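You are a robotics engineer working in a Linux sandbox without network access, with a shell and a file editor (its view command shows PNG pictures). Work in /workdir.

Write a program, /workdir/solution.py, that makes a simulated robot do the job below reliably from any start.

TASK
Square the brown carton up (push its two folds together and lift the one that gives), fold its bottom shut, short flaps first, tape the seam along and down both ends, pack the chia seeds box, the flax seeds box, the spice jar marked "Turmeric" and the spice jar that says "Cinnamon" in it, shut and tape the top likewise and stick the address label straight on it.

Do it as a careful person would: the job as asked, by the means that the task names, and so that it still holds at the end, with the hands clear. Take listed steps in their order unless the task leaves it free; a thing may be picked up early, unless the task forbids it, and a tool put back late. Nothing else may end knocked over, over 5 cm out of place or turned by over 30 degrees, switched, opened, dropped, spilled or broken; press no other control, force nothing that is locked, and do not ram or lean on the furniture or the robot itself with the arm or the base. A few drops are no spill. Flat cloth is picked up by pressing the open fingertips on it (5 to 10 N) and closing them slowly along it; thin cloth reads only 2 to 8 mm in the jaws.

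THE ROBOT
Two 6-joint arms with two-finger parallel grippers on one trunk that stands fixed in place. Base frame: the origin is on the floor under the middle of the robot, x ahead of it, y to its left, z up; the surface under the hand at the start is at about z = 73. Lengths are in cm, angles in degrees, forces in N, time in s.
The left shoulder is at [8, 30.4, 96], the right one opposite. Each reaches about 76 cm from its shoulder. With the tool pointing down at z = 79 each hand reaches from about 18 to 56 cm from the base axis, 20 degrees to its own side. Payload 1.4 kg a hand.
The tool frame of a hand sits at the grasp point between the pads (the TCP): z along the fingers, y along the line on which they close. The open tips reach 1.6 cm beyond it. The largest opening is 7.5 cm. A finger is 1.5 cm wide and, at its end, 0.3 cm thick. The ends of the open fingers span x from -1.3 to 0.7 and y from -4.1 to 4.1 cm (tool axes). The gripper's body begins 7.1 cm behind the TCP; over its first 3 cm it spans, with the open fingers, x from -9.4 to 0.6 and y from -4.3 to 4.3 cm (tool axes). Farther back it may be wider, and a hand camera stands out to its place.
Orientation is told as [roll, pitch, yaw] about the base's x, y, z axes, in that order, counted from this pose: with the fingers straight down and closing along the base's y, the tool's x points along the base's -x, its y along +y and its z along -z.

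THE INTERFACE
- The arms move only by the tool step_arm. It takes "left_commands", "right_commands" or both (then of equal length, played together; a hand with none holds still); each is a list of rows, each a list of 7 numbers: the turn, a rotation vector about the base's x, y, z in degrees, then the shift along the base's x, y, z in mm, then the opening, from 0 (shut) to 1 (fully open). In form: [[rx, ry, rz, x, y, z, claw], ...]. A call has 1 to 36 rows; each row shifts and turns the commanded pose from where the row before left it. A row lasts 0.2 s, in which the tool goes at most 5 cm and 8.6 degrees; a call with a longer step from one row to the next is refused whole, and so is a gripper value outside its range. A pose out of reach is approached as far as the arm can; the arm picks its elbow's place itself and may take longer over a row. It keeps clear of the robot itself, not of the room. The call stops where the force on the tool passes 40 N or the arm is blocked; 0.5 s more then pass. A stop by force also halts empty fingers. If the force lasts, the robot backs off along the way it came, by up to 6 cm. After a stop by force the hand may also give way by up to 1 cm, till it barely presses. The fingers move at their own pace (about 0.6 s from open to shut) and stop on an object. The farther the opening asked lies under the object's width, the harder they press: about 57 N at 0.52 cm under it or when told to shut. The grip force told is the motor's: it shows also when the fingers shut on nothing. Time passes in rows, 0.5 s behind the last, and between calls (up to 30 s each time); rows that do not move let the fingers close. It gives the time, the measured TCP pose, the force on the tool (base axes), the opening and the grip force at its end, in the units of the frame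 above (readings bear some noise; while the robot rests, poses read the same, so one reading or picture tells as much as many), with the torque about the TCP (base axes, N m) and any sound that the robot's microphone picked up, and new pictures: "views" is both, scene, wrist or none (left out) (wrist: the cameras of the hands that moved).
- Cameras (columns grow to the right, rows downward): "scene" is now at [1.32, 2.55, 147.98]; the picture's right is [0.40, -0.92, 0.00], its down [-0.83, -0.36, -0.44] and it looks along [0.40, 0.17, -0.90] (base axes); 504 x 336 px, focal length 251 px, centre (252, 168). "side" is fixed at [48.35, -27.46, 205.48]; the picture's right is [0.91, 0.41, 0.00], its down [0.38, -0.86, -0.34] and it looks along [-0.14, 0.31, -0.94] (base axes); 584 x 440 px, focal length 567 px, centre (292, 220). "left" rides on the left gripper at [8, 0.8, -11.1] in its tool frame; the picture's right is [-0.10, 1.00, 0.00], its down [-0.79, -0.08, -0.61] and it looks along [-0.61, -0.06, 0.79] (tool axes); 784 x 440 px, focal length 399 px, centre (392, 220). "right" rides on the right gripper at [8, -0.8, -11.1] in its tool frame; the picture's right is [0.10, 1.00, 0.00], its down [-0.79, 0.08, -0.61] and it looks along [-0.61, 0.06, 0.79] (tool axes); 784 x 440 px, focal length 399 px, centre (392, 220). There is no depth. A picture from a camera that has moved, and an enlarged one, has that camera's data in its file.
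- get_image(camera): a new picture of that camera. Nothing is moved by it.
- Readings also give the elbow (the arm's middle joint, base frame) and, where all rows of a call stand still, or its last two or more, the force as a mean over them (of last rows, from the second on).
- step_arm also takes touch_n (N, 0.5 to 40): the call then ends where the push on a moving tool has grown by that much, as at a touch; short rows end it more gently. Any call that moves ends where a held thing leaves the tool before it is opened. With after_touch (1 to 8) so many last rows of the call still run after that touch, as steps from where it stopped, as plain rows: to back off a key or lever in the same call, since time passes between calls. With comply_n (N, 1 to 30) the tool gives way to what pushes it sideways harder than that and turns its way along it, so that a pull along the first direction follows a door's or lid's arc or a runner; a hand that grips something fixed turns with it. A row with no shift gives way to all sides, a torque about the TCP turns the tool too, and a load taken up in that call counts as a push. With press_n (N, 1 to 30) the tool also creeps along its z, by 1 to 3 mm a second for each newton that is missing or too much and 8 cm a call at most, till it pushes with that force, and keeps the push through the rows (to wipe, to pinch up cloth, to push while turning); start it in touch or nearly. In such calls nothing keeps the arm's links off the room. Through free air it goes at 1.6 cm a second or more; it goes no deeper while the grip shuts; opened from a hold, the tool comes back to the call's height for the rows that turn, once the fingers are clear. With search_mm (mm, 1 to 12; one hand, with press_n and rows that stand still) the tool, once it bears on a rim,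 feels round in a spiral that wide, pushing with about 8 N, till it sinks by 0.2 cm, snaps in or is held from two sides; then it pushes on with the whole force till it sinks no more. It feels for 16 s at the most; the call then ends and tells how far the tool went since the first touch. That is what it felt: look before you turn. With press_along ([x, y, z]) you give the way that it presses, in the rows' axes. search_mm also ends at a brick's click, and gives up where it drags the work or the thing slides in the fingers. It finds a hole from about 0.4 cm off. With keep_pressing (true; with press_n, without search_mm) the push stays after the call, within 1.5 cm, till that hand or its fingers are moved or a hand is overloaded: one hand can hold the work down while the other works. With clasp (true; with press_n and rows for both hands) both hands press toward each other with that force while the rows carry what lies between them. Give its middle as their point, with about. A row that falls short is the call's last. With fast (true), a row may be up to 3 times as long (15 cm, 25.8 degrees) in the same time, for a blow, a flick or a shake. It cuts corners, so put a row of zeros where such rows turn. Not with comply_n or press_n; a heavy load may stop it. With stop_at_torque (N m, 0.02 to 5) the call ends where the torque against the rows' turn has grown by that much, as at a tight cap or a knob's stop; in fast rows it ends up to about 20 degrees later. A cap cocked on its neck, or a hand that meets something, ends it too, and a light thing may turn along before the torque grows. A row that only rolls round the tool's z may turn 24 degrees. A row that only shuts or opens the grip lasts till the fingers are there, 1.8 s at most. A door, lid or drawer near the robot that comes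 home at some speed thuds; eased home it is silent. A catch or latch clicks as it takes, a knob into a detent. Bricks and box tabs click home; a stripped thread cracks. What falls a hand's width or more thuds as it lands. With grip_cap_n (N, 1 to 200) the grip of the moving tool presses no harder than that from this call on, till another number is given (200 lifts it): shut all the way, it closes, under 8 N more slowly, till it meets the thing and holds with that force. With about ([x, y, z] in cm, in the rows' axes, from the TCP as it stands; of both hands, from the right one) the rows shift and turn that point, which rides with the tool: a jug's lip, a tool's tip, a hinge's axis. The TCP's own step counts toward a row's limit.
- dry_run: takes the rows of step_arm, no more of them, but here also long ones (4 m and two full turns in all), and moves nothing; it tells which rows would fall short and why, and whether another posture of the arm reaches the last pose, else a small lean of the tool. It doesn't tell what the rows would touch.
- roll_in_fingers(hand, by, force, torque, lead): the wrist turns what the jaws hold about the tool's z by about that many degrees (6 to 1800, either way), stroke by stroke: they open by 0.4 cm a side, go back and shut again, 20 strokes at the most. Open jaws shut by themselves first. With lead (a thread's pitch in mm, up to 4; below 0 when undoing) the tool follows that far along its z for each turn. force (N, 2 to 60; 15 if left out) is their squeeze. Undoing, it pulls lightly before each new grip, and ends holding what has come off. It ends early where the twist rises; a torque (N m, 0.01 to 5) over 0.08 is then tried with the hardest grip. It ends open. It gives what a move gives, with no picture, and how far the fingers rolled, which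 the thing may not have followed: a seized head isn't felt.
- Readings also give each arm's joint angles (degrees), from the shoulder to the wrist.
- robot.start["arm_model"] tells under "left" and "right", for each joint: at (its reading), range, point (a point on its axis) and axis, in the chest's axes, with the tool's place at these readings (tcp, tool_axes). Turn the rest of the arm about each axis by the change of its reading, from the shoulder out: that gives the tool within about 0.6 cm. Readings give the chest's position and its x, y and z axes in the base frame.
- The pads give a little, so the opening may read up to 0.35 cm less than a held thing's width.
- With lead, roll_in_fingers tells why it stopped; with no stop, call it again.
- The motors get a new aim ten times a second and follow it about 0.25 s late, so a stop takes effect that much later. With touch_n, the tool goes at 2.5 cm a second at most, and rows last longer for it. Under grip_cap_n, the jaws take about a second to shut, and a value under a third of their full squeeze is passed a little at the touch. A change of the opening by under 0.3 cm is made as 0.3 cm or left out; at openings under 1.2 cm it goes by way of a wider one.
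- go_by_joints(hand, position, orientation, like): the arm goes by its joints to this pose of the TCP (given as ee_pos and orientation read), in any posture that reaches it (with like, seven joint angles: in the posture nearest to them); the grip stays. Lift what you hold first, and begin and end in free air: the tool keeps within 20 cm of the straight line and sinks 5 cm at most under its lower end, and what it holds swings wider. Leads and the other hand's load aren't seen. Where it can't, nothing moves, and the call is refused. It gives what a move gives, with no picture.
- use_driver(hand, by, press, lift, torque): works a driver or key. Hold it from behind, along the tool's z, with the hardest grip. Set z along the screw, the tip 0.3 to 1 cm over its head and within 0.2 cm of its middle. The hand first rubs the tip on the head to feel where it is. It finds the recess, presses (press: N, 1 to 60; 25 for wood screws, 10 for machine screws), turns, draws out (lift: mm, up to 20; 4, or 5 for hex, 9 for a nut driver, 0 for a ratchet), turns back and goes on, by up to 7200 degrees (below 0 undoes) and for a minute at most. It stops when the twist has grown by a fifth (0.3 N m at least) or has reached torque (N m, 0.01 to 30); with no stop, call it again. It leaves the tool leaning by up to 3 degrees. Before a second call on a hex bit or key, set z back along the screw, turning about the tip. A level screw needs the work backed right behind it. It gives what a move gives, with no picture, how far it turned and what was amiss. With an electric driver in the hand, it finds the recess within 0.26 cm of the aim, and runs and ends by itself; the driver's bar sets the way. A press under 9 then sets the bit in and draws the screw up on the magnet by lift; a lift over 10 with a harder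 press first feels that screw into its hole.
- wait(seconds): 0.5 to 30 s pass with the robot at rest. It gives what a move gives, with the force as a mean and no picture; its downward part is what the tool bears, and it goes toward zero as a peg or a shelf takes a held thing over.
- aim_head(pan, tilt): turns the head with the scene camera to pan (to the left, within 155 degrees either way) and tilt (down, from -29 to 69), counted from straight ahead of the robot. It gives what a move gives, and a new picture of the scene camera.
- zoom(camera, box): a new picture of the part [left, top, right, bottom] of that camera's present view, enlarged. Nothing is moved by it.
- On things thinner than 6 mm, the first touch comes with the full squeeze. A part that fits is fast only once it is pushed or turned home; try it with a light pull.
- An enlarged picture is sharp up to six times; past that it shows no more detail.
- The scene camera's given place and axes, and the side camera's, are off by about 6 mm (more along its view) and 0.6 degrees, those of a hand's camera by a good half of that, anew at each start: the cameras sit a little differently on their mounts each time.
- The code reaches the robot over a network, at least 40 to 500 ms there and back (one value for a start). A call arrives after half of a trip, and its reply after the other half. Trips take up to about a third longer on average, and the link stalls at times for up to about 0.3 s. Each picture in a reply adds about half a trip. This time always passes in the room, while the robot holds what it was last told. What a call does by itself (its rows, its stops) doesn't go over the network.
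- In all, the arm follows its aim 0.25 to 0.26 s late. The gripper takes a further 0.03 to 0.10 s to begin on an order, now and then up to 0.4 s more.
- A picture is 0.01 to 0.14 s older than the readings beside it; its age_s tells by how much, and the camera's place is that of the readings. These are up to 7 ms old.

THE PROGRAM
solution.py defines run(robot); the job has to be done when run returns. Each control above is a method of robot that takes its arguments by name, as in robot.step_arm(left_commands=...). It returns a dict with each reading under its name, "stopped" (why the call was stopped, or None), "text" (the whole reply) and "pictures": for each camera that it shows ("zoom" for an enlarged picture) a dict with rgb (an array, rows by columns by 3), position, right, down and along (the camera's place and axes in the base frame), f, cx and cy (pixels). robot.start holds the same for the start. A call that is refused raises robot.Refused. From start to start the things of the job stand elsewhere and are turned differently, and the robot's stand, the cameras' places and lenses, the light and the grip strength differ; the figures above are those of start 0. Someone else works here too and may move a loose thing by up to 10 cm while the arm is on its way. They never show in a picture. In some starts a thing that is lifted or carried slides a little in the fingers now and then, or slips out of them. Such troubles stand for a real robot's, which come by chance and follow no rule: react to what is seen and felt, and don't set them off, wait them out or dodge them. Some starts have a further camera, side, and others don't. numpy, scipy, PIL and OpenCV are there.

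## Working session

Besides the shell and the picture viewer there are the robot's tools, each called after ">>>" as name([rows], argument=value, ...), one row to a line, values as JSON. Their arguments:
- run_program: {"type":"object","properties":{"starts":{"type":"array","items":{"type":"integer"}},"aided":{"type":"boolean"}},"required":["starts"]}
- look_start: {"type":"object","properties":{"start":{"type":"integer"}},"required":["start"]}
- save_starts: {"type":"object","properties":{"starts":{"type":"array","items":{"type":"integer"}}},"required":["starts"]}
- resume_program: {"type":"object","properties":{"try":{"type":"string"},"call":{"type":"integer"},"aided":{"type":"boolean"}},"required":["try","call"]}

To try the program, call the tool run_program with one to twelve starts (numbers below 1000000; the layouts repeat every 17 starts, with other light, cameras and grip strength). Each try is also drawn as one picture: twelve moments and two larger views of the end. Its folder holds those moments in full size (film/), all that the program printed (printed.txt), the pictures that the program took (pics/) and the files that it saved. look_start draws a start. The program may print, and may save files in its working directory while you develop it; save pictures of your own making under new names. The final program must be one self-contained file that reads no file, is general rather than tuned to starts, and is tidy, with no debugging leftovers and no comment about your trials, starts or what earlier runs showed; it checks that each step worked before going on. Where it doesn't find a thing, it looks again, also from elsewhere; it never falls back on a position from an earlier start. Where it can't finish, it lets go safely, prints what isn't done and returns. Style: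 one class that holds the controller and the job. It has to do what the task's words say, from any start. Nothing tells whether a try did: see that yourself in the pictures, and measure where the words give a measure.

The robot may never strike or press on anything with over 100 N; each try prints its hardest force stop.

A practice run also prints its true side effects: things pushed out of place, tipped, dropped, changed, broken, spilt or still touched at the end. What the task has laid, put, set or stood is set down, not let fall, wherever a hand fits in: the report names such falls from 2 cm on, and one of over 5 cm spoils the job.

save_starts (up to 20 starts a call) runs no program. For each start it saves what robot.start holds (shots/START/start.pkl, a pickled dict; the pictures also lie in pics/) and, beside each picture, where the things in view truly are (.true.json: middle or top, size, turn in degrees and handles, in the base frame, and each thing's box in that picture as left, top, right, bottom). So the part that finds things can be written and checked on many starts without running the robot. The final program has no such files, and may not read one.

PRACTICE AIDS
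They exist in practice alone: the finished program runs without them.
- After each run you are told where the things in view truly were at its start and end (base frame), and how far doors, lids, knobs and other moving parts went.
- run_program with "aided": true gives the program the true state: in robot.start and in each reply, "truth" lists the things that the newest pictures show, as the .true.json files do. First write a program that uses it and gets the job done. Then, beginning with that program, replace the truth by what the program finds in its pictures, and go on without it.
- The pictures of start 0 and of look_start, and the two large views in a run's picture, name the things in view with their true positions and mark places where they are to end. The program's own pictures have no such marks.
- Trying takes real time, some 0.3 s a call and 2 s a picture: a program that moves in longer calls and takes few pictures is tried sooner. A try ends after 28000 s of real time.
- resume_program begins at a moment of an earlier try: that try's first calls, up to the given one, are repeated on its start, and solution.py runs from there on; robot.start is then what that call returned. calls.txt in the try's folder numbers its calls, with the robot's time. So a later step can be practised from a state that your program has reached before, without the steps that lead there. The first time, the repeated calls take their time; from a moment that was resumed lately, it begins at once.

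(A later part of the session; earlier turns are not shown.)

```bash
cd /workdir && ls && wc -l src/* && cat build
```

```text
S.py
__pycache__
build
dev
exp
last
lib.py
mk
pics
py
runs
shots
solution.py
src
start0
tools
view
   262 src/a_geometry.py
   221 src/b_models.py
   236 src/b_vision.py
   299 src/c_control.py
    82 src/d_capture.py
    95 src/e_calibrate.py
   224 src/f_survey.py
   165 src/g_open.py
   158 src/h_carry.py
   112 src/i_fold.py
    95 src/j_gun.py
   136 src/j_tape.py
   102 src/k_pack.py
   121 src/l_label.py
   110 src/m_job.py
     4 src/z_run.py
  2422 total
#!/usr/bin/env python3
"""build [dev/x.py [state.pkl]]: concatenates src/ (+ dev wrapper, test file, embedded state) into solution.py"""
import sys,glob,py_compile,base64,os
os.chdir('/workdir')
s=''.join(open(f).read() for f in sorted(glob.glob('src/[a-y]_*.py')))
if len(sys.argv)>1:
    st=base64.b64encode(open(sys.argv[2],'rb').read()).decode() if len(sys.argv)>2 else None
    s+='\n\nSTATE='+repr(st)+'\n'+open('dev/wrap.py').read()+'\n'+open(sys.argv[1]).read()
else: s+=open('src/z_run.py').read()
open('solution.py','w').write(s); py_compile.compile('solution.py',doraise=True)
```

```bash
cd /workdir && cat src/a_geometry.py
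```

```text
"""Squares up a flat carton, tapes its bottom, packs it, tapes its top and labels it.

Lengths are in cm, angles in degrees and forces in N. Poses are 4 x 4 matrices in the base frame.
"""
import contextlib
import itertools
import math

import cv2
import numpy as np
from scipy.optimize import least_squares
from scipy.spatial.transform import Rotation

X, Y, Z = np.eye(3)
SIDE = {'left': 1, 'right': -1}
OTHER = {'left': 'right', 'right': 'left'}
TABLE = 73.0

# ---------------------------------------------------------------- the arms

LOWER = np.array([-148., -88, 2, -88, 2, -118])
UPPER = np.array([173., 118, 175, 88, 178, 118])
STIFFNESS = np.array([80., 80, 80, 10, 10, 10]) * 100 * math.pi / 180  # N cm per degree
DOWN = np.diag([-1., 1, -1])
FULL_OPENING = 7.5
TIP = 1.6  # from the TCP to the fingers' ends

# Balls that fill a finger (x, z, radius; the tip first) and the rest of a hand (x, y, z, radius).
FINGER_BALLS = np.array([
    (-.55, 1.45, .15), (.45, 1.45, .15), (-1.6, .3, .3), (.3, .3, .35), (-2.6, -.9, .45), (.1, -.9, .5),
    (-3.7, -2.1, .6), (-.2, -2.3, .8), (-4.9, -3.4, .8), (-.7, -4.2, 1.3), (-6.6, -5.1, 1.), (-.8, -5.8, 1.4),
    (-8.4, -6.2, 1.1), (-3.4, -4.8, 1.4), (-5.3, -5.7, 1.4)])
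HAND_BALLS = np.array(
    [(x, y, -7.4, 1.3) for x in (-8.1, -5.6, -3.2, -.7) for y in (-3, 0, 3)]
    + [(-4.4, 0, -11, 3.), (-4.4, 0, -14, 3.), (-8, 0, -10, 1.6)]
    + [(x, 0, -12.3, .6) for x in (0, 2, 4, 6)] + [(8.6, 0, -12, 1.9)])
# The radii of the balls along an arm from wrist to shoulder, and how much more room the controller keeps between arms.
LINK_RADII = np.array([3.6, 4, 4.2, 4.2, 4.2, 4.2, 4.4, 4.8, 5.5, 4.6, 4.6, 4.8, 6.5])
LINK_MARGINS = np.array([0, 1, 1.2, 1.2, 1, 1.5, 2.8, 2.4, 2, .5, 0, 0, 0])


class Trouble(Exception):
    """A step did not work out."""


def unit(v):
    v = np.asarray(v, float)
    return v / np.linalg.norm(v, axis=-1, keepdims=True)


def sin(angle):
    return np.sin(np.radians(angle))


def cos(angle):
    return np.cos(np.radians(angle))


def wrap(angle, period=360):
    return (angle + period / 2) % period - period / 2


def pose(rotation=np.eye(3), position=(0, 0, 0)):
    rotation, position = np.asarray(rotation, float), np.asarray(position, float)
    result = np.zeros(np.broadcast_shapes(rotation.shape[:-2], position.shape[:-1]) + (4, 4))
    result[..., :3, :3], result[..., :3, 3], result[..., 3, 3] = rotation, position, 1
    return result


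def shift(offset):
    return pose(position=offset)


def spin(vector):
    """The rotation matrices of rotation vectors."""
    vector = np.asarray(vector, float)
    return Rotation.from_rotvec(vector.reshape(-1, 3), degrees=True).as_matrix().reshape(vector.shape + (3,))


def turn(axis, angle, about=(0, 0, 0)):
    rotation = spin(np.multiply.outer(angle, axis))
    return pose(rotation, about - rotation @ np.asarray(about, float))


def standing(x, y, yaw, z=TABLE):
    return shift(np.stack(np.broadcast_arrays(x, y, z), -1)) @ turn(Z, yaw)


def yaw_of(frame):
    return np.degrees(np.arctan2(frame[..., 1, 0], frame[..., 0, 0]))


def apply(frame, points):
    """Points (n, 3) or one point, taken from a frame (or many) to its parent."""
    points = np.asarray(points, float)
    if points.ndim == 1:
        return frame[..., :3, :3] @ points + frame[..., :3, 3]
    return points @ np.swapaxes(frame[..., :3, :3], -1, -2) + frame[..., None, :3, 3]


def between(first, second):
    """The rotation vectors that turn the first poses into the second."""
    change = second[..., :3, :3] @ np.swapaxes(first[..., :3, :3], -1, -2)
    return Rotation.from_matrix(change.reshape(-1, 3, 3)).as_rotvec(degrees=True).reshape(change.shape[:-1])


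def tool(along, camera_side, tip):
    """The pose of a hand whose fingers point along a direction and end at a point."""
    z = unit(along)
    y = unit(np.cross(z, camera_side))
    return pose(np.stack(np.broadcast_arrays(np.cross(y, z), y, z), -1), tip - TIP * z)


def pushing(frame, force, at=TIP * Z, torque=0):
    """A waypoint at which a hand exerts a force at a point of its own."""
    return frame, np.r_[force, np.cross(frame[:3, :3] @ at, force) + torque]


def grid(*ranges):
    """All combinations of the values, as one array for each range."""
    return [values.ravel() for values in np.meshgrid(*ranges, indexing='ij')]


def forward(hand, angles):
    """The tool's pose, and a point on each joint's axis and the axis itself."""
    side = SIDE[hand]
    q1, q2, q3, q4, q5, q6 = np.moveaxis(np.asarray(angles, float), -1, 0)[..., None]
    out = cos(q1) * X - side * sin(q1) * Y
    across = np.cross(Z, out)

    def pitched(angle):
        return cos(angle) * out + sin(angle) * Z

    base = np.array([6, 30 * side, 96]) + 0 * out
    shoulder = base + 2 * out
    elbow = shoulder + 26.4 * pitched(90 - q2)
    wrist = elbow + 24.5 * pitched(90 - q2 - q3) + 6 * pitched(180 - q2 - q3)
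    link, up = pitched(90 - q2 - q3 - q4), pitched(180 - q2 - q3 - q4)
    swivel = wrist + 7.4 * link
    z = sin(q5) * link - side * cos(q5) * across
    x = -cos(q6) * up + side * sin(q6) * np.cross(z, up)
    frame = pose(np.stack([x, np.cross(z, x), z], -1), swivel + 16.63 * z + 4.4 * x)
    points = np.stack([base, shoulder, elbow, wrist, swivel, swivel], -2)
    axes = np.stack([-side * Z + 0 * out, across, across, across, side * up, -side * z], -2)
    return frame, points, axes


def inverse(hand, frame):
    """Joint angles for tool poses, and by how many cm the arm could still stretch."""
    side = SIDE[hand]
    x, z = frame[..., :3, 0], frame[..., :3, 2]
    swivel = frame[..., :3, 3] - 16.63 * z - 4.4 * x - (6, 30 * side, 96)
    out = unit(swivel * (1, 1, 0))
    across = np.cross(Z, out)
    sideways = (z * across).sum(-1)
    link = unit(z - across * sideways[..., None] + 1e-9 * out)
    wrist = swivel - 7.4 * link
    radius, height = (wrist * out).sum(-1) - 2, wrist[..., 2]
    span, forearm = np.hypot(radius, height), math.hypot(24.5, 6)
    upper = np.arctan2(height, radius) + np.arccos(np.clip((26.4**2 + span**2 - forearm**2) / (52.8 * span), -1, 1))
    lower = np.arctan2(height - 26.4 * np.sin(upper), radius - 26.4 * np.cos(upper)) - math.atan2(6, 24.5)
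    under = np.cross(across, link)
    angles = np.degrees(np.stack([
        -side * np.arctan2(out[..., 1], out[..., 0]), math.pi / 2 - upper, upper - lower,
        lower - np.arctan2(link[..., 2], (link * out).sum(-1)),
        math.pi / 2 + side * np.arcsin(np.clip(sideways, -1, 1)),
        -side * np.arctan2((x * np.cross(z, under)).sum(-1), (x * under).sum(-1))], -1))
    angles[..., 3] = wrap(angles[..., 3])
    return angles, 26.4 + forearm - span


def joint_torques(hand, angles, wrench):
    """The joints' torques (N cm) for a force and a torque about the TCP."""
    frame, points, axes = forward(hand, angles)
    lever = frame[..., None, :3, 3] - points
    return (axes * (np.cross(lever, wrench[..., None, :3]) + wrench[..., None, 3:])).sum(-1)


def own_weight(hand, angles):
    """The torques (N m) of the arm's weight on its joints."""
    frame, points, axes = forward(hand, angles)
    centres = np.stack([points[..., 1:3, :].mean(-2), points[..., 2:4, :].mean(-2), points[..., 3:5, :].mean(-2),
                        apply(frame, (-3.5, 0, -10))], -2)
    borne = np.array([[0, 0, 0, 0], [1, 1, 1, 1], [0, 1, 1, 1], [0, 0, 1, 1], [0, 0, 0, 1], [0, 0, 0, 1]])
    lever = (borne * (.144, .096, .07, .085))[..., None] * (centres[..., None, :, :] - points[..., None, :])
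    return (axes * np.cross(lever.sum(-2), -Z)).sum(-1)


def hand_balls(opening, load=np.zeros((0, 4))):
    """Centres, in the tool's frame, and radii of balls that fill a hand and its load, the fingertips first."""
    balls = np.vstack([[(x, side * r, z, r) for x, z, r in FINGER_BALLS for side in (1, -1)], HAND_BALLS, load])
    sides = np.r_[[.5, -.5] * len(FINGER_BALLS), np.zeros(len(HAND_BALLS) + len(load))]
    return balls[:, :3] + np.multiply.outer(opening, np.outer(sides, Y)), balls[:, 3]


def arm_balls(hand, angles, opening, load):
    """Centres and radii of balls that fill an arm: fingertips first, then hand, load and links."""
    frame, points, axes = forward(hand, angles)
    local, sizes = hand_balls(opening, load)
    shoulder, elbow, wrist, swivel = (points[..., k, :] for k in (1, 2, 3, 4))
    crook = elbow + unit(np.cross(wrist - elbow, axes[..., 1, :]) + .245 * (wrist - elbow)) * 5
    links = [swivel, swivel + 5 * SIDE[hand] * axes[..., 4, :]]
    links += [wrist + (crook - wrist) * t for t in (0, .2, .4, .6, .8, 1)]
    links += [elbow + (shoulder - elbow) * t for t in (0, .25, .5, .75, 1)]
    return np.concatenate([apply(frame, local), np.stack(links, -2)], -2), np.r_[sizes, LINK_RADII]


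def widened(radii):
    return np.r_[radii[:-len(LINK_RADII)], LINK_RADII + LINK_MARGINS]


def box(frame, low, high):
    """A box as (pose of its centre, half sizes)."""
    low, high = np.asarray(low, float), np.asarray(high, float)
    return frame @ shift((low + high) / 2), abs(high - low) / 2


def box_distance(points, solid):
    """How far points lie from a box; a moving box has a pose for each row of points."""
    frame, half = solid
    beyond = abs((points - frame[..., None, :3, 3]) @ frame[..., :3, :3]) - half
    return np.linalg.norm(np.maximum(beyond, 0), axis=-1) + np.minimum(beyond.max(-1), 0)


def corners(solid):
    return apply(solid[0], np.array(list(itertools.product((-1, 1), repeat=3))) * solid[1])


# ---------------------------------------------------------------- pictures

def project(picture, points):
    """Column and row at which points show, counted from the first pixel's centre."""
    offset = np.asarray(points, float) - picture['position']
    depth = offset @ picture['along']
    return np.stack([picture['cx'] - .5 + picture['f'] * (offset @ picture['right']) / depth,
                     picture['cy'] - .5 + picture['f'] * (offset @ picture['down']) / depth], -1)


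def rays(picture, pixels):
    pixels = (np.asarray(pixels, float) + .5 - (picture['cx'], picture['cy'])) / picture['f']
    return picture['along'] + pixels[..., :1] * picture['right'] + pixels[..., 1:] * picture['down']


def on_level(picture, pixels, height):
    """The points at a height that show at these pixels."""
    ray = rays(picture, pixels)
    return picture['position'] + ray * ((height - picture['position'][2]) / ray[..., 2])[..., None]


def camera_pose(picture):
    return pose(np.stack([picture['right'], picture['down'], picture['along']], -1), picture['position'])


def seen_from(picture, frame):
    return dict(picture, right=frame[:3, 0], down=frame[:3, 1], along=frame[:3, 2], position=frame[:3, 3])


def sample(image, pixels):
    pixels = pixels.astype(np.float32)
    return cv2.remap(image, pixels[..., 0], pixels[..., 1], cv2.INTER_LINEAR)
```

```bash
cd /workdir && cat src/b_models.py src/b_vision.py
```

```text
# ---------------------------------------------------------------- the carton

# Inner measures of the carton; its frame has x along the long walls and z along the tube.
LENGTH, WIDTH, HEIGHT, BOARD, FLAP = 18., 13., 9.6, .35, 6.5
NEAR, RIGHT, FAR, LEFT = range(4)


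def wall_frames(carton):
    """A frame in the middle of each wall's inner face, with x along the wall and y pointing inwards."""
    lean = WIDTH * np.array([cos(carton['skew']), sin(carton['skew']), 0])
    first, second = np.array([(-LENGTH / 2, -WIDTH / 2, 0), (LENGTH / 2, -WIDTH / 2, 0)])
    middles = (first + second) / 2, second + lean / 2, (first + second) / 2 + lean, first + lean / 2
    headings = 0, carton['skew'], 180, carton['skew'] + 180
    return [carton['frame'] @ shift(middle) @ turn(Z, heading) for middle, heading in zip(middles, headings)]


def flap_frame(carton, wall, angle, end=1):
    """A frame in the middle of a flap's crease, with z along the flap and y off its inner face."""
    crease = HEIGHT / 2 - BOARD * (wall % 2)
    return wall_frames(carton)[wall] @ turn(Y, 90 - 90 * end) @ shift(crease * Z) @ turn(X, -np.asarray(angle))


def carton_panels(carton):
    panels = {}
    for wall, frame in enumerate(wall_frames(carton)):
        half, crease = (WIDTH if wall % 2 else LENGTH) / 2, HEIGHT / 2 - BOARD * (wall % 2)
        panels['wall', wall] = box(frame, (-half, -BOARD, -crease), (half, 0, crease))
        for name, end in (('upper', 1), ('lower', -1)):
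            panels[name, wall] = box(flap_frame(carton, wall, carton[name][wall], end),
                                     (.2 - half, -BOARD, 0), (half - .2, 0, FLAP))
    return panels


def carton_middle(carton):
    """The middle of the tube in the carton's frame."""
    return WIDTH / 2 * np.array([cos(carton['skew']), sin(carton['skew']) - 1, 0])


def carton_top(carton):
    """A frame in the middle of the shut upper flaps' outer face, with x along their seam."""
    return carton['frame'] @ shift(carton_middle(carton) + (HEIGHT / 2 + BOARD) * Z)


def carton_solids(carton):
    return list(carton_panels(carton).values())


def moved(carton, offset=(0, 0, 0), yaw=0):
    """The carton's state after a shift and a turn about its middle."""
    return dict(carton, frame=shift(offset) @ turn(Z, yaw, apply(carton['frame'], carton_middle(carton))) @ carton['frame'])


def lying(carton):
    return abs(carton['frame'][2, 2]) < .5


def resting(carton, frame, x, y):
    """A pose of the carton, moved so that it rests on the table with its middle over x, y."""
    points = np.concatenate([corners(solid) for solid in carton_solids(dict(carton, frame=frame))])
    return shift((x - frame[0, 3], y - frame[1, 3], TABLE - points[:, 2].min())) @ frame


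def tipped(carton, x, y):
    """The state after a quarter turn away from the robot. A lying carton's upper flaps are those that point at the robot."""
    frame = resting(carton, turn(carton['frame'][:3, 0], -90) @ carton['frame'], x, y)
    if lying(carton):
        return dict(carton, frame=frame)
    opposite = [FAR, RIGHT, NEAR, LEFT]
    return {'frame': frame @ turn(X, 180), 'skew': 90, 'upper': carton['lower'][opposite], 'lower': carton['upper'][opposite]}


def variants(carton):
    """The states that a carton may be in if its creases have not kept or taken their bends."""
    rigid = carton['lower'].min() > 80
    if lying(carton):
        return [dict(carton, skew=skew) for skew in ([90] if rigid else [2, 20, 38, 55, 72, 88, 110])]
    uppers = carton['upper'], (0, 0, 0, 0), (0, 60, 0, 60), (0, 88, 42, 88), (42, 88, 42, 88), (90, 90, 90, 90)
    return [dict(carton, skew=skew, upper=np.array(upper, float))
            for skew in ([90] if rigid else [45, 65, 88, 112]) for upper in uppers if abs(skew - 90) < 10 or max(upper) < 70]


def moving_panels(cartons):
    """The panels of a carton that passes through several states, each with one pose for each state."""
    states = [carton_panels(carton) for carton in cartons]
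    return {name: (np.array([state[name][0] for state in states]), half) for name, (_, half) in states[0].items()}


def lying_carton(x, y, yaw, skew):
    """The carton on its front wall, whose middle is at x, y."""
    frame = standing(x, y, yaw, TABLE + BOARD + WIDTH / 2) @ turn(X, 90)
    return {'frame': frame, 'skew': skew, 'upper': np.zeros(4), 'lower': np.zeros(4)}


def outline(solids):
    """Boxes as a model to fit: their edges and themselves."""
    solids = list(solids)
    return np.concatenate([box_edges(solid) for solid in solids]), solids


def drum(frame, radius, low, high):
    """A cylinder round a frame's z as a model to fit."""
    edges = np.concatenate([ring_edges(frame, z * Z, radius) for z in (low, high)])
    half = .97 * radius * np.array([cos(22.5), sin(22.5)])
    return edges, [box(frame @ turn(Z, angle), (*-half, low), (*half, high)) for angle in (0, 45, 90, 135)]


def joined(*models):
    return np.concatenate([edges for edges, _ in models]), [solid for _, solids in models for solid in solids]



# ---------------------------------------------------------------- the other things

TRAY_SIZE, TRAY_FLOOR = (24., 35.), TABLE + .5
PACKET_SIZE, JAR_RADIUS, GOODS_HEIGHT = (5.6, 3.6), 2.15, 7.4
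LABEL_SIZE, FEEDER_HEIGHT = (9., 5.8), 7.5
# The tape gun lies on its side, with x towards its nose; it tapes with its -y ahead.
GUN_LEVEL, GUN_WEIGHT, TAPING_LEAN = TRAY_FLOOR + 2.9, 4.5, 20
ROLL, ROLLER, ROLLER_RADIUS = np.array([3.7, .7, 0]), np.array([14.2, -5.22, 0]), 1.05
ROLLER_END = LENGTH / 2 + BOARD + ROLLER_RADIUS  # from the carton's middle to the roller on an end wall


def slab(frame, size, height):
    return box(frame, (-size[0] / 2, -size[1] / 2, 0), (size[0] / 2, size[1] / 2, height))


def tray_model(values):
    return outline([slab(standing(*values), TRAY_SIZE, .9)])


def packet_model(values, floor=TRAY_FLOOR):
    return outline([slab(standing(*values, floor), np.subtract(PACKET_SIZE, .2), GOODS_HEIGHT - .1)])


def jar_model(values, floor=TRAY_FLOOR):
    frame = standing(*values[:2], 0, floor)
    return joined(drum(frame, JAR_RADIUS, .1, 4.6), drum(frame, 1.95, 5.5, 7.3))


def goods_solid(jar, frame):
    return slab(frame, (4.1, 4.1) if jar else PACKET_SIZE, GOODS_HEIGHT)


def goods_load(jar, grip):
    """What a hand has to know of a jar or packet that it holds."""
    if jar:
        balls = np.array([(0, 0, z, JAR_RADIUS) for z in (.8, 3, 5.2)])
    else:
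        balls = np.array([(2.1 * x, 1.1 * y, z, .8) for x in (1, -1) for y in (1, -1) for z in (.5, 3.7, 6.8)])
    frame = np.linalg.inv(grip)
    return {'frame': frame, 'weight': 1., 'centre': apply(frame, 3.5 * Z),
            'balls': np.column_stack([apply(frame, balls[:, :3]), balls[:, 3]])}


def feeder_model(values, floor=TRAY_FLOOR):
    """The label, whose free end points along x, and the feeder under it."""
    frame = standing(*values, floor + FEEDER_HEIGHT)
    return outline([slab(frame, LABEL_SIZE, .02), box(frame, (-9.75, -6, -FEEDER_HEIGHT), (2.05, 6, 0))])


def label_model(frame, droop=0):
    """The label's rim, with its nose drooping by so much."""
    x = np.linspace(.5, -.5, 5)
    side = np.column_stack([x * LABEL_SIZE[0], 0 * x + LABEL_SIZE[1] / 2, -droop * (.5 - x)**1.5])
    rim = apply(frame, np.vstack([side, side[::-1] * (1, -1, 1)]))
    return np.stack([rim, np.roll(rim, 1, 0)], 1), []


def label_load(grip):
    """What a hand has to know of the label that it holds."""
    balls = np.array([(x, y, -.3, .6) for x in (-4, -1.5, 1) for y in (-2.4, 0, 2.4)])
    frame = np.linalg.inv(grip)
    return {'name': 'label', 'frame': frame, 'weight': 0, 'centre': np.zeros(3),
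            'balls': np.column_stack([apply(frame, balls[:, :3]), balls[:, 3]])}


def gun_model(frame):
    return joined(drum(frame @ shift(ROLL), 5.42, -2.43, 2.43), drum(frame @ shift(ROLL), 3.85, -2.45, 2.45),
                  drum(frame @ shift(ROLLER), 1., -2.68, 2.68), outline([box(frame, (-15.25, -3, -1.4), (-2.4, -1, 1.4))]))


def gun_solids(frame):
    return [box(frame, (-1.7, -4.8, -2.9), (9.2, 6.2, 2.9)), box(frame, (-15.3, -3, -1.4), (-1.7, -1, 1.4)),
            box(frame, (8, -6.3, -2.9), (15.3, 0, 2.9))]


def gun_grip(camera_side, lean, place):
    """A hand's pose in the gun's frame as it holds the handle, with its camera towards the nose (1) or away (-1)."""
    along = np.multiply.outer(sin(lean), X) - np.multiply.outer(cos(lean), Z)
    return tool(along, camera_side * X, np.multiply.outer(place, X) + (0, -2, -.2) + TIP * along)


def gun_load(grip):
    """What a hand has to know of the gun that it holds: its pose, weight, centre and balls that fill it."""
    balls = np.array([(*ROLL + 2.9 * np.array([cos(a), sin(a), 0]), 3.1) for a in range(0, 360, 60)]
                     + [(x, -2, 0, 1.6) for x in (-14, -11, -8, -5, -2)]
                     + [(x, y, z, 1.2) for x, y in (ROLLER[:2], (11.5, -4), (14, -2.5), (11.5, -1)) for z in (-1.7, 1.7)])
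    frame = np.linalg.inv(grip)
    return {'name': 'tape gun', 'frame': frame, 'weight': GUN_WEIGHT, 'centre': apply(frame, X),
            'balls': np.column_stack([apply(frame, balls[:, :3]), balls[:, 3]])}


def lying_gun_model(values):
    return gun_model(standing(*values, GUN_LEVEL))


# For each thing: the level of its top, the top's tones against the tray's, its model and the turns to try.
THINGS = {
    'label': (TRAY_FLOOR + FEEDER_HEIGHT, (.2, .12, -.02), feeder_model, range(0, 360, 15)),
    'chia seeds box': (TRAY_FLOOR + GOODS_HEIGHT, (-.3, .3, -.33), packet_model, range(0, 180, 15)),
    'flax seeds box': (TRAY_FLOOR + GOODS_HEIGHT, (.2, .13, .01), packet_model, range(0, 180, 15)),
    'turmeric jar': (TRAY_FLOOR + 7.3, (-.32, -1.4, .55), jar_model, [0]),
    'cinnamon jar': (TRAY_FLOOR + 7.3, (-.8, -.52, -.03), jar_model, [0])}
# Where each of the goods is to stand in the carton, along and across it.
PLACES = {'chia seeds box': (3.3, 2.4), 'flax seeds box': (-3.3, 2.4), 'turmeric jar': (3.3, -3.5), 'cinnamon jar': (-3.3, -3.5)}
JARS = 'turmeric jar', 'cinnamon jar'
WORK_SPOT = np.array([42, -18, TABLE])
# Where (x, y, yaw) the arms are best able to work on the standing carton.
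FOLDING_PLACE, TAPING_PLACE, PACKING_PLACE = (40, -16, -85), (45, -17.5, -48), (34.5, -11, -100)


# ---------------------------------------------------------------- fitting shapes to pictures

def tones(rgb):
    """Lightness, blueness and greenness; the last two hardly change with the strength of the light."""
    mix = np.array([[1 / 3, -1, -.5], [1 / 3, 0, 1], [1 / 3, 1, -.5]], np.float32)
    return np.log(rgb.astype(np.float32) + 8) @ mix


def edge_field(picture, blur):
    """How clearly an edge runs through each pixel, as a vector that points at twice the angle of its normal."""
    fields = picture.setdefault('fields', {})
    blur = max(.8, 2 ** (round(2 * math.log2(blur)) / 2))
    if blur not in fields:
        step = max(1, int(blur / 1.3))
        height, width = np.array(picture['rgb'].shape[:2]) // step
        image = tones(cv2.resize(picture['rgb'][:height * step, :width * step], (width, height),
                                 interpolation=cv2.INTER_AREA))
        image = cv2.GaussianBlur(image, (0, 0), blur / step) * np.float32((1, 2.5, 2))
        gx, gy = (cv2.Sobel(image, -1, *order) * math.hypot(blur, 1) / step / 3.2 for order in ((1, 0), (0, 1)))
        tensor = np.stack([(gx * gx - gy * gy).sum(-1), 2 * (gx * gy).sum(-1), (gx * gx + gy * gy).sum(-1)], -1)
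        tensor = cv2.GaussianBlur(tensor, (0, 0), .7)
        energy = tensor[..., 2]
        ridge = energy / (cv2.dilate(energy, np.ones((3, 3))) + 1e-9)
        fields[blur] = tensor[..., :2] * (ridge / (energy + .16**2))[..., None], step
    return fields[blur]


def box_edges(solid):
    points = corners(solid)
    return points[[(a, a | bit) for bit in (1, 2, 4) for a in range(8) if not a & bit], :]


def ring_edges(frame, centre, radius, count=24):
    angles = np.linspace(0, 360, count + 1)
    points = apply(frame, centre + radius * (1.004 * np.outer(cos(angles), X) + np.outer(sin(angles), Y)))
    return np.stack([points[:-1], points[1:]], 1)


def hidden(eye, points, solids, balls=None):
    """Which points lie behind boxes or balls."""
    result = np.zeros(len(points), bool)
    for frame, half in solids:
        start, way = (eye - frame[:3, 3]) @ frame[:3, :3], (points - eye) @ frame[:3, :3] + 1e-9
        ends = (np.array([-1, 1])[:, None, None] * np.maximum(half - .04, .001) - start) / way
        enter, leave = ends.min(0).max(-1), ends.max(0).min(-1)
        result |= (enter < leave) & (enter < .999) & (leave > 0)
    if balls is not None:
        offsets = balls[0] - eye
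        along = (unit(points - eye) @ offsets.T).clip(0, np.linalg.norm(points - eye, axis=1)[:, None])
        reached = eye + unit(points - eye)[:, None] * along[..., None]
        result |= (np.linalg.norm(reached - balls[0], axis=-1) < balls[1]).any(1)
    return result


def edge_points(picture, model, values, blur):
    """Points along the visible edges of a model, as a function of its values, and how well points fit those edges."""
    edges, solids = model(values)
    counts = np.ceil(np.linalg.norm(edges[:, 1] - edges[:, 0], axis=1) / max(.5, 1.5 * blur)).astype(int)
    which = np.repeat(np.arange(len(edges)), counts)
    share = np.concatenate([(np.arange(count) + .5) / count for count in counts])[:, None]
    points, direction = edges[which, 0] * (1 - share) + edges[which, 1] * share, unit(edges[which, 1] - edges[which, 0])
    depth = (points - picture['position']) @ picture['along']
    pixels = project(picture, points)
    tangent = (project(picture, points + .1 * direction) - pixels) * 10 * depth[:, None] / picture['f']
    seen = ((depth > 3) & (pixels > 2).all(1) & (pixels < np.array(picture['rgb'].shape[1::-1]) - 3).all(1)
            & ~hidden(picture['position'], points, solids + picture.get('solids', []), picture.get('balls')))
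    weights = np.linalg.norm(tangent[seen], axis=1).clip(0, 1)
    tangent = unit(tangent[seen])
    normal = np.stack([tangent[:, 1]**2 - tangent[:, 0]**2, -2 * tangent[:, 0] * tangent[:, 1]], -1)
    field, step = edge_field(picture, blur * picture['f'] / max(3, np.median(depth)))

    def points_at(other_values):
        lines = model(other_values)[0][which[seen]]
        return lines[:, 0] * (1 - share[seen]) + lines[:, 1] * share[seen]

    def score(moved_pixels):
        if not seen.any():
            return np.zeros(len(moved_pixels))
        return (sample(field, (moved_pixels + .5) / step - .5) * normal).sum(-1).clip(-.1, 1) @ weights

    return points_at, score, weights.sum()


def edge_scorer(picture, model, values, spread, blur):
    """A function that tells for many small changes of a model's values how well its edges fit, and its highest score."""
    points_at, score, weight = edge_points(picture, model, values, blur)
    pixels = project(picture, points_at(values))
    slopes = np.stack([project(picture, points_at(values + .02 * change)) - pixels for change in np.diag(spread)]) / .02
    return lambda changes: score(pixels + np.tensordot(changes, slopes, 1)), weight


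def scan(picture, model, values, offsets):
    """How well a model's edges fit when it is shifted by each of many offsets."""
    points_at, score, weight = edge_points(picture, model, values, .35)
    return score(project(picture, points_at(values).astype(np.float32) + offsets[:, None])) / (weight + 10)


def fit_model(pictures, model, guess, spread, blurs=(.7, .35, .18, .08), pull=.01):
    """Moves a model's values, each within about its spread, until its edges lie on those of the pictures.

    The model turns values into edges and the boxes that hide them. Returns the values and a score up to 1.
    """
    random = np.random.default_rng(0)
    guess, spread = np.array(guess, float), np.array(spread, float)
    values, reach, quality = guess, .8, 0
    for blur in blurs:
        scorers = [edge_scorer(picture, model, values, spread, blur) for picture in pictures]
        total = sum(weight for _, weight in scorers) + 10
        best, scatter = np.zeros(len(guess)), np.full(len(guess), reach)
        for count in (900, 300, 300, 200, 200, 200):
            trials = random.normal(size=(count, len(guess))) * scatter
            alone = np.eye(len(guess))[random.integers(len(guess), size=count // 3)]
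            trials[:count // 3] = alone * random.normal(size=alone.shape) * reach
            trials[0] = 0
            trials += best
            scores = sum(score(trials) for score, _ in scorers) / total
            order = np.argsort(pull * ((trials + (values - guess) / spread)**2).sum(1) - scores)[:12]
            best, quality = trials[order[0]], scores[order[0]]
            scatter = np.minimum(trials[order].std(0) + .1 * scatter, .8 * scatter)
        values, reach = values + best * spread, reach * .45
    return values, quality


def fit_best(pictures, model, guesses, spread, keep=3, blurs=(.7, .35, .18, .08)):
    """Fits from many guesses roughly, and from the best of those finely."""
    rough = sorted((fit_model(pictures, model, guess, spread, blurs[:2]) for guess in guesses), key=lambda f: -f[1])
    return max((fit_model(pictures, model, values, np.array(spread) / 3, blurs[1:]) for values, _ in rough[:keep]),
               key=lambda fit: fit[1])


def silhouette(picture, solids):
    mask = np.zeros(picture['rgb'].shape[:2], np.uint8)
    for solid in solids:
        cv2.fillConvexPoly(mask, cv2.convexHull((8 * project(picture, corners(solid))).astype(np.int32)), 1, shift=3)
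    return mask > 0


def uncovered(picture):
    """1 for the pixels that no arm hides, else 0."""
    free = np.ones(picture['rgb'].shape[:2], np.float32)
    for centre, radius in zip(*picture.get('balls', ((), ()))):
        distance = (centre - picture['position']) @ picture['along']
        if distance > radius + 1:
            cv2.circle(free, project(picture, centre).astype(int).tolist(), int(radius * picture['f'] / distance), 0, -1)
    return free


def overlap(picture, solids):
    """How well boxes cover the pixels of a picture that look like them, and no others; 1 at best."""
    inside, likeness = silhouette(picture, solids), picture['likeness']
    depth = (solids[0][0][:3, 3] - picture['position']) @ picture['along']
    away = cv2.distanceTransform((~inside).astype(np.uint8), cv2.DIST_L2, 3) * depth / picture['f']
    around = (away > .45) & (away < 3.5)
    return (likeness[inside].sum() - likeness[around].clip(0, 1).sum()) / (abs(likeness[inside]).sum() + 50)


def slide_over(picture, solids):
    """The level shift that lays boxes best over the pixels that look like them."""
    mask, middle = silhouette(picture, solids), np.mean([frame[:3, 3] for frame, _ in solids], 0)
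    left, top, width, height = cv2.boundingRect(mask.astype(np.uint8))
    fit = cv2.matchTemplate(picture['likeness'], mask[top:top + height, left:left + width].astype(np.float32), cv2.TM_CCORR)
    return on_level(picture, project(picture, middle) + cv2.minMaxLoc(fit)[3] - (left, top), middle[2]) - middle


def shrunk(picture, factor):
    size = np.array(picture['rgb'].shape[1::-1]) // factor
    images = {key: cv2.resize(picture[key][:size[1] * factor, :size[0] * factor], tuple(size), interpolation=cv2.INTER_AREA)
              for key in ('rgb', 'likeness')}
    return dict(picture, **images, **{key: picture[key] / factor for key in ('f', 'cx', 'cy')})


def table_grid(low, high, pitch, height):
    return np.stack(np.meshgrid(np.arange(low[0], high[0], pitch), np.arange(low[1], high[1], pitch), height,
                                indexing='ij'), -1)[:, :, 0]


def top_view(picture, points):
    """The tones that a picture shows at a grid of points; NaN where it does not show them."""
    depth = (points - picture['position']) @ picture['along']
    pixels = np.where(depth[..., None] > 1, project(picture, points), -9).clip(-9, 9999)
    size = (points[1, 0, 0] - points[0, 0, 0]) * picture['f'] / np.median(abs(depth))
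    image = tones(sample(cv2.GaussianBlur(picture['rgb'], (0, 0), max(.3, .4 * size)), pixels))
    image[sample(uncovered(picture), pixels) < .99] = np.nan
    return image


def grain(image):
    """The fine pattern of a top view with its contrast evened out; 0 where nothing is known."""
    known = np.isfinite(image[..., 0]).astype(np.float32)
    light = np.nan_to_num(image[..., 0] + image[..., 1])
    fine, coarse = (cv2.GaussianBlur(light, (0, 0), s) / (cv2.GaussianBlur(known, (0, 0), s) + 1e-6) for s in (.9, 4.5))
    return np.tanh((fine - coarse) / .05) * cv2.erode(known, np.ones((3, 3)))


def match_patches(pattern, reference, half, reach):
    """For patches of a pattern: their row and column, their shift in the reference, and how firmly it is fixed."""
    matches = []
    margin = half + reach
    for i, j in zip(*grid(*(range(margin, size - margin, half) for size in pattern.shape))):
        patch = pattern[i - half:i + half + 1, j - half:j + half + 1]
        window = reference[i - margin:i + margin + 1, j - margin:j + margin + 1]
        if (patch != 0).mean() < .6 or (window != 0).mean() < .6:
            continue
        fit = cv2.matchTemplate(window, patch, cv2.TM_CCOEFF_NORMED)
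        u, v = np.unravel_index(fit.argmax(), fit.shape)
        if fit[u, v] > .35 and 0 < min(u, v) and max(u, v) < 2 * reach:
            peak = fit[u - 1:u + 2, v - 1:v + 2].astype(float)
            mixed = (peak[0, 2] + peak[2, 0] - peak[0, 0] - peak[2, 2]) / 4
            bend = np.array([[-np.diff(peak[:, 1], 2)[0], mixed], [mixed, -np.diff(peak[1], 2)[0]]])
            strengths, axes = np.linalg.eigh(bend)
            if strengths[0] > .002:
                rise = np.array([peak[2, 1] - peak[0, 1], peak[1, 2] - peak[1, 0]]) / 2
                offset = np.array([u, v]) - reach + np.linalg.solve(bend, rise).clip(-1, 1)
                matches.append((i, j, offset, np.sqrt(np.minimum(strengths / .1, 1))[:, None] * axes.T))
    return matches


def best_places(evidence, points, size, count, against=2.5, yaws=range(0, 180, 5)):
    """Where (x, y, yaw) a rectangle covers more of the evidence than a band around it does."""
    pitch = points[1, 0, 0] - points[0, 0, 0]
    reach = int((np.hypot(*size) / 2 + against) / pitch) + 1
    u, v = np.mgrid[-reach:reach + 1, -reach:reach + 1] * pitch
    scores = []
    for yaw in yaws:
        beyond = np.maximum(abs(u * cos(yaw) + v * sin(yaw)) - size[0] / 2, abs(v * cos(yaw) - u * sin(yaw)) - size[1] / 2)
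        inside, band = beyond < 0, (beyond >= 0) & (beyond < against)
        kernel = inside / inside.sum() - band / band.sum()
        scores.append(cv2.filter2D(np.nan_to_num(evidence).astype(np.float32), -1, kernel.astype(np.float32)))
    scores, places = np.array(scores), []
    for _ in range(count):
        k, i, j = np.unravel_index(scores.argmax(), scores.shape)
        places.append(np.array([*points[i, j, :2], yaws[k]]))
        scores[:, np.linalg.norm(points - points[i, j], axis=-1) < .8 * min(size)] = -9
    return places
```

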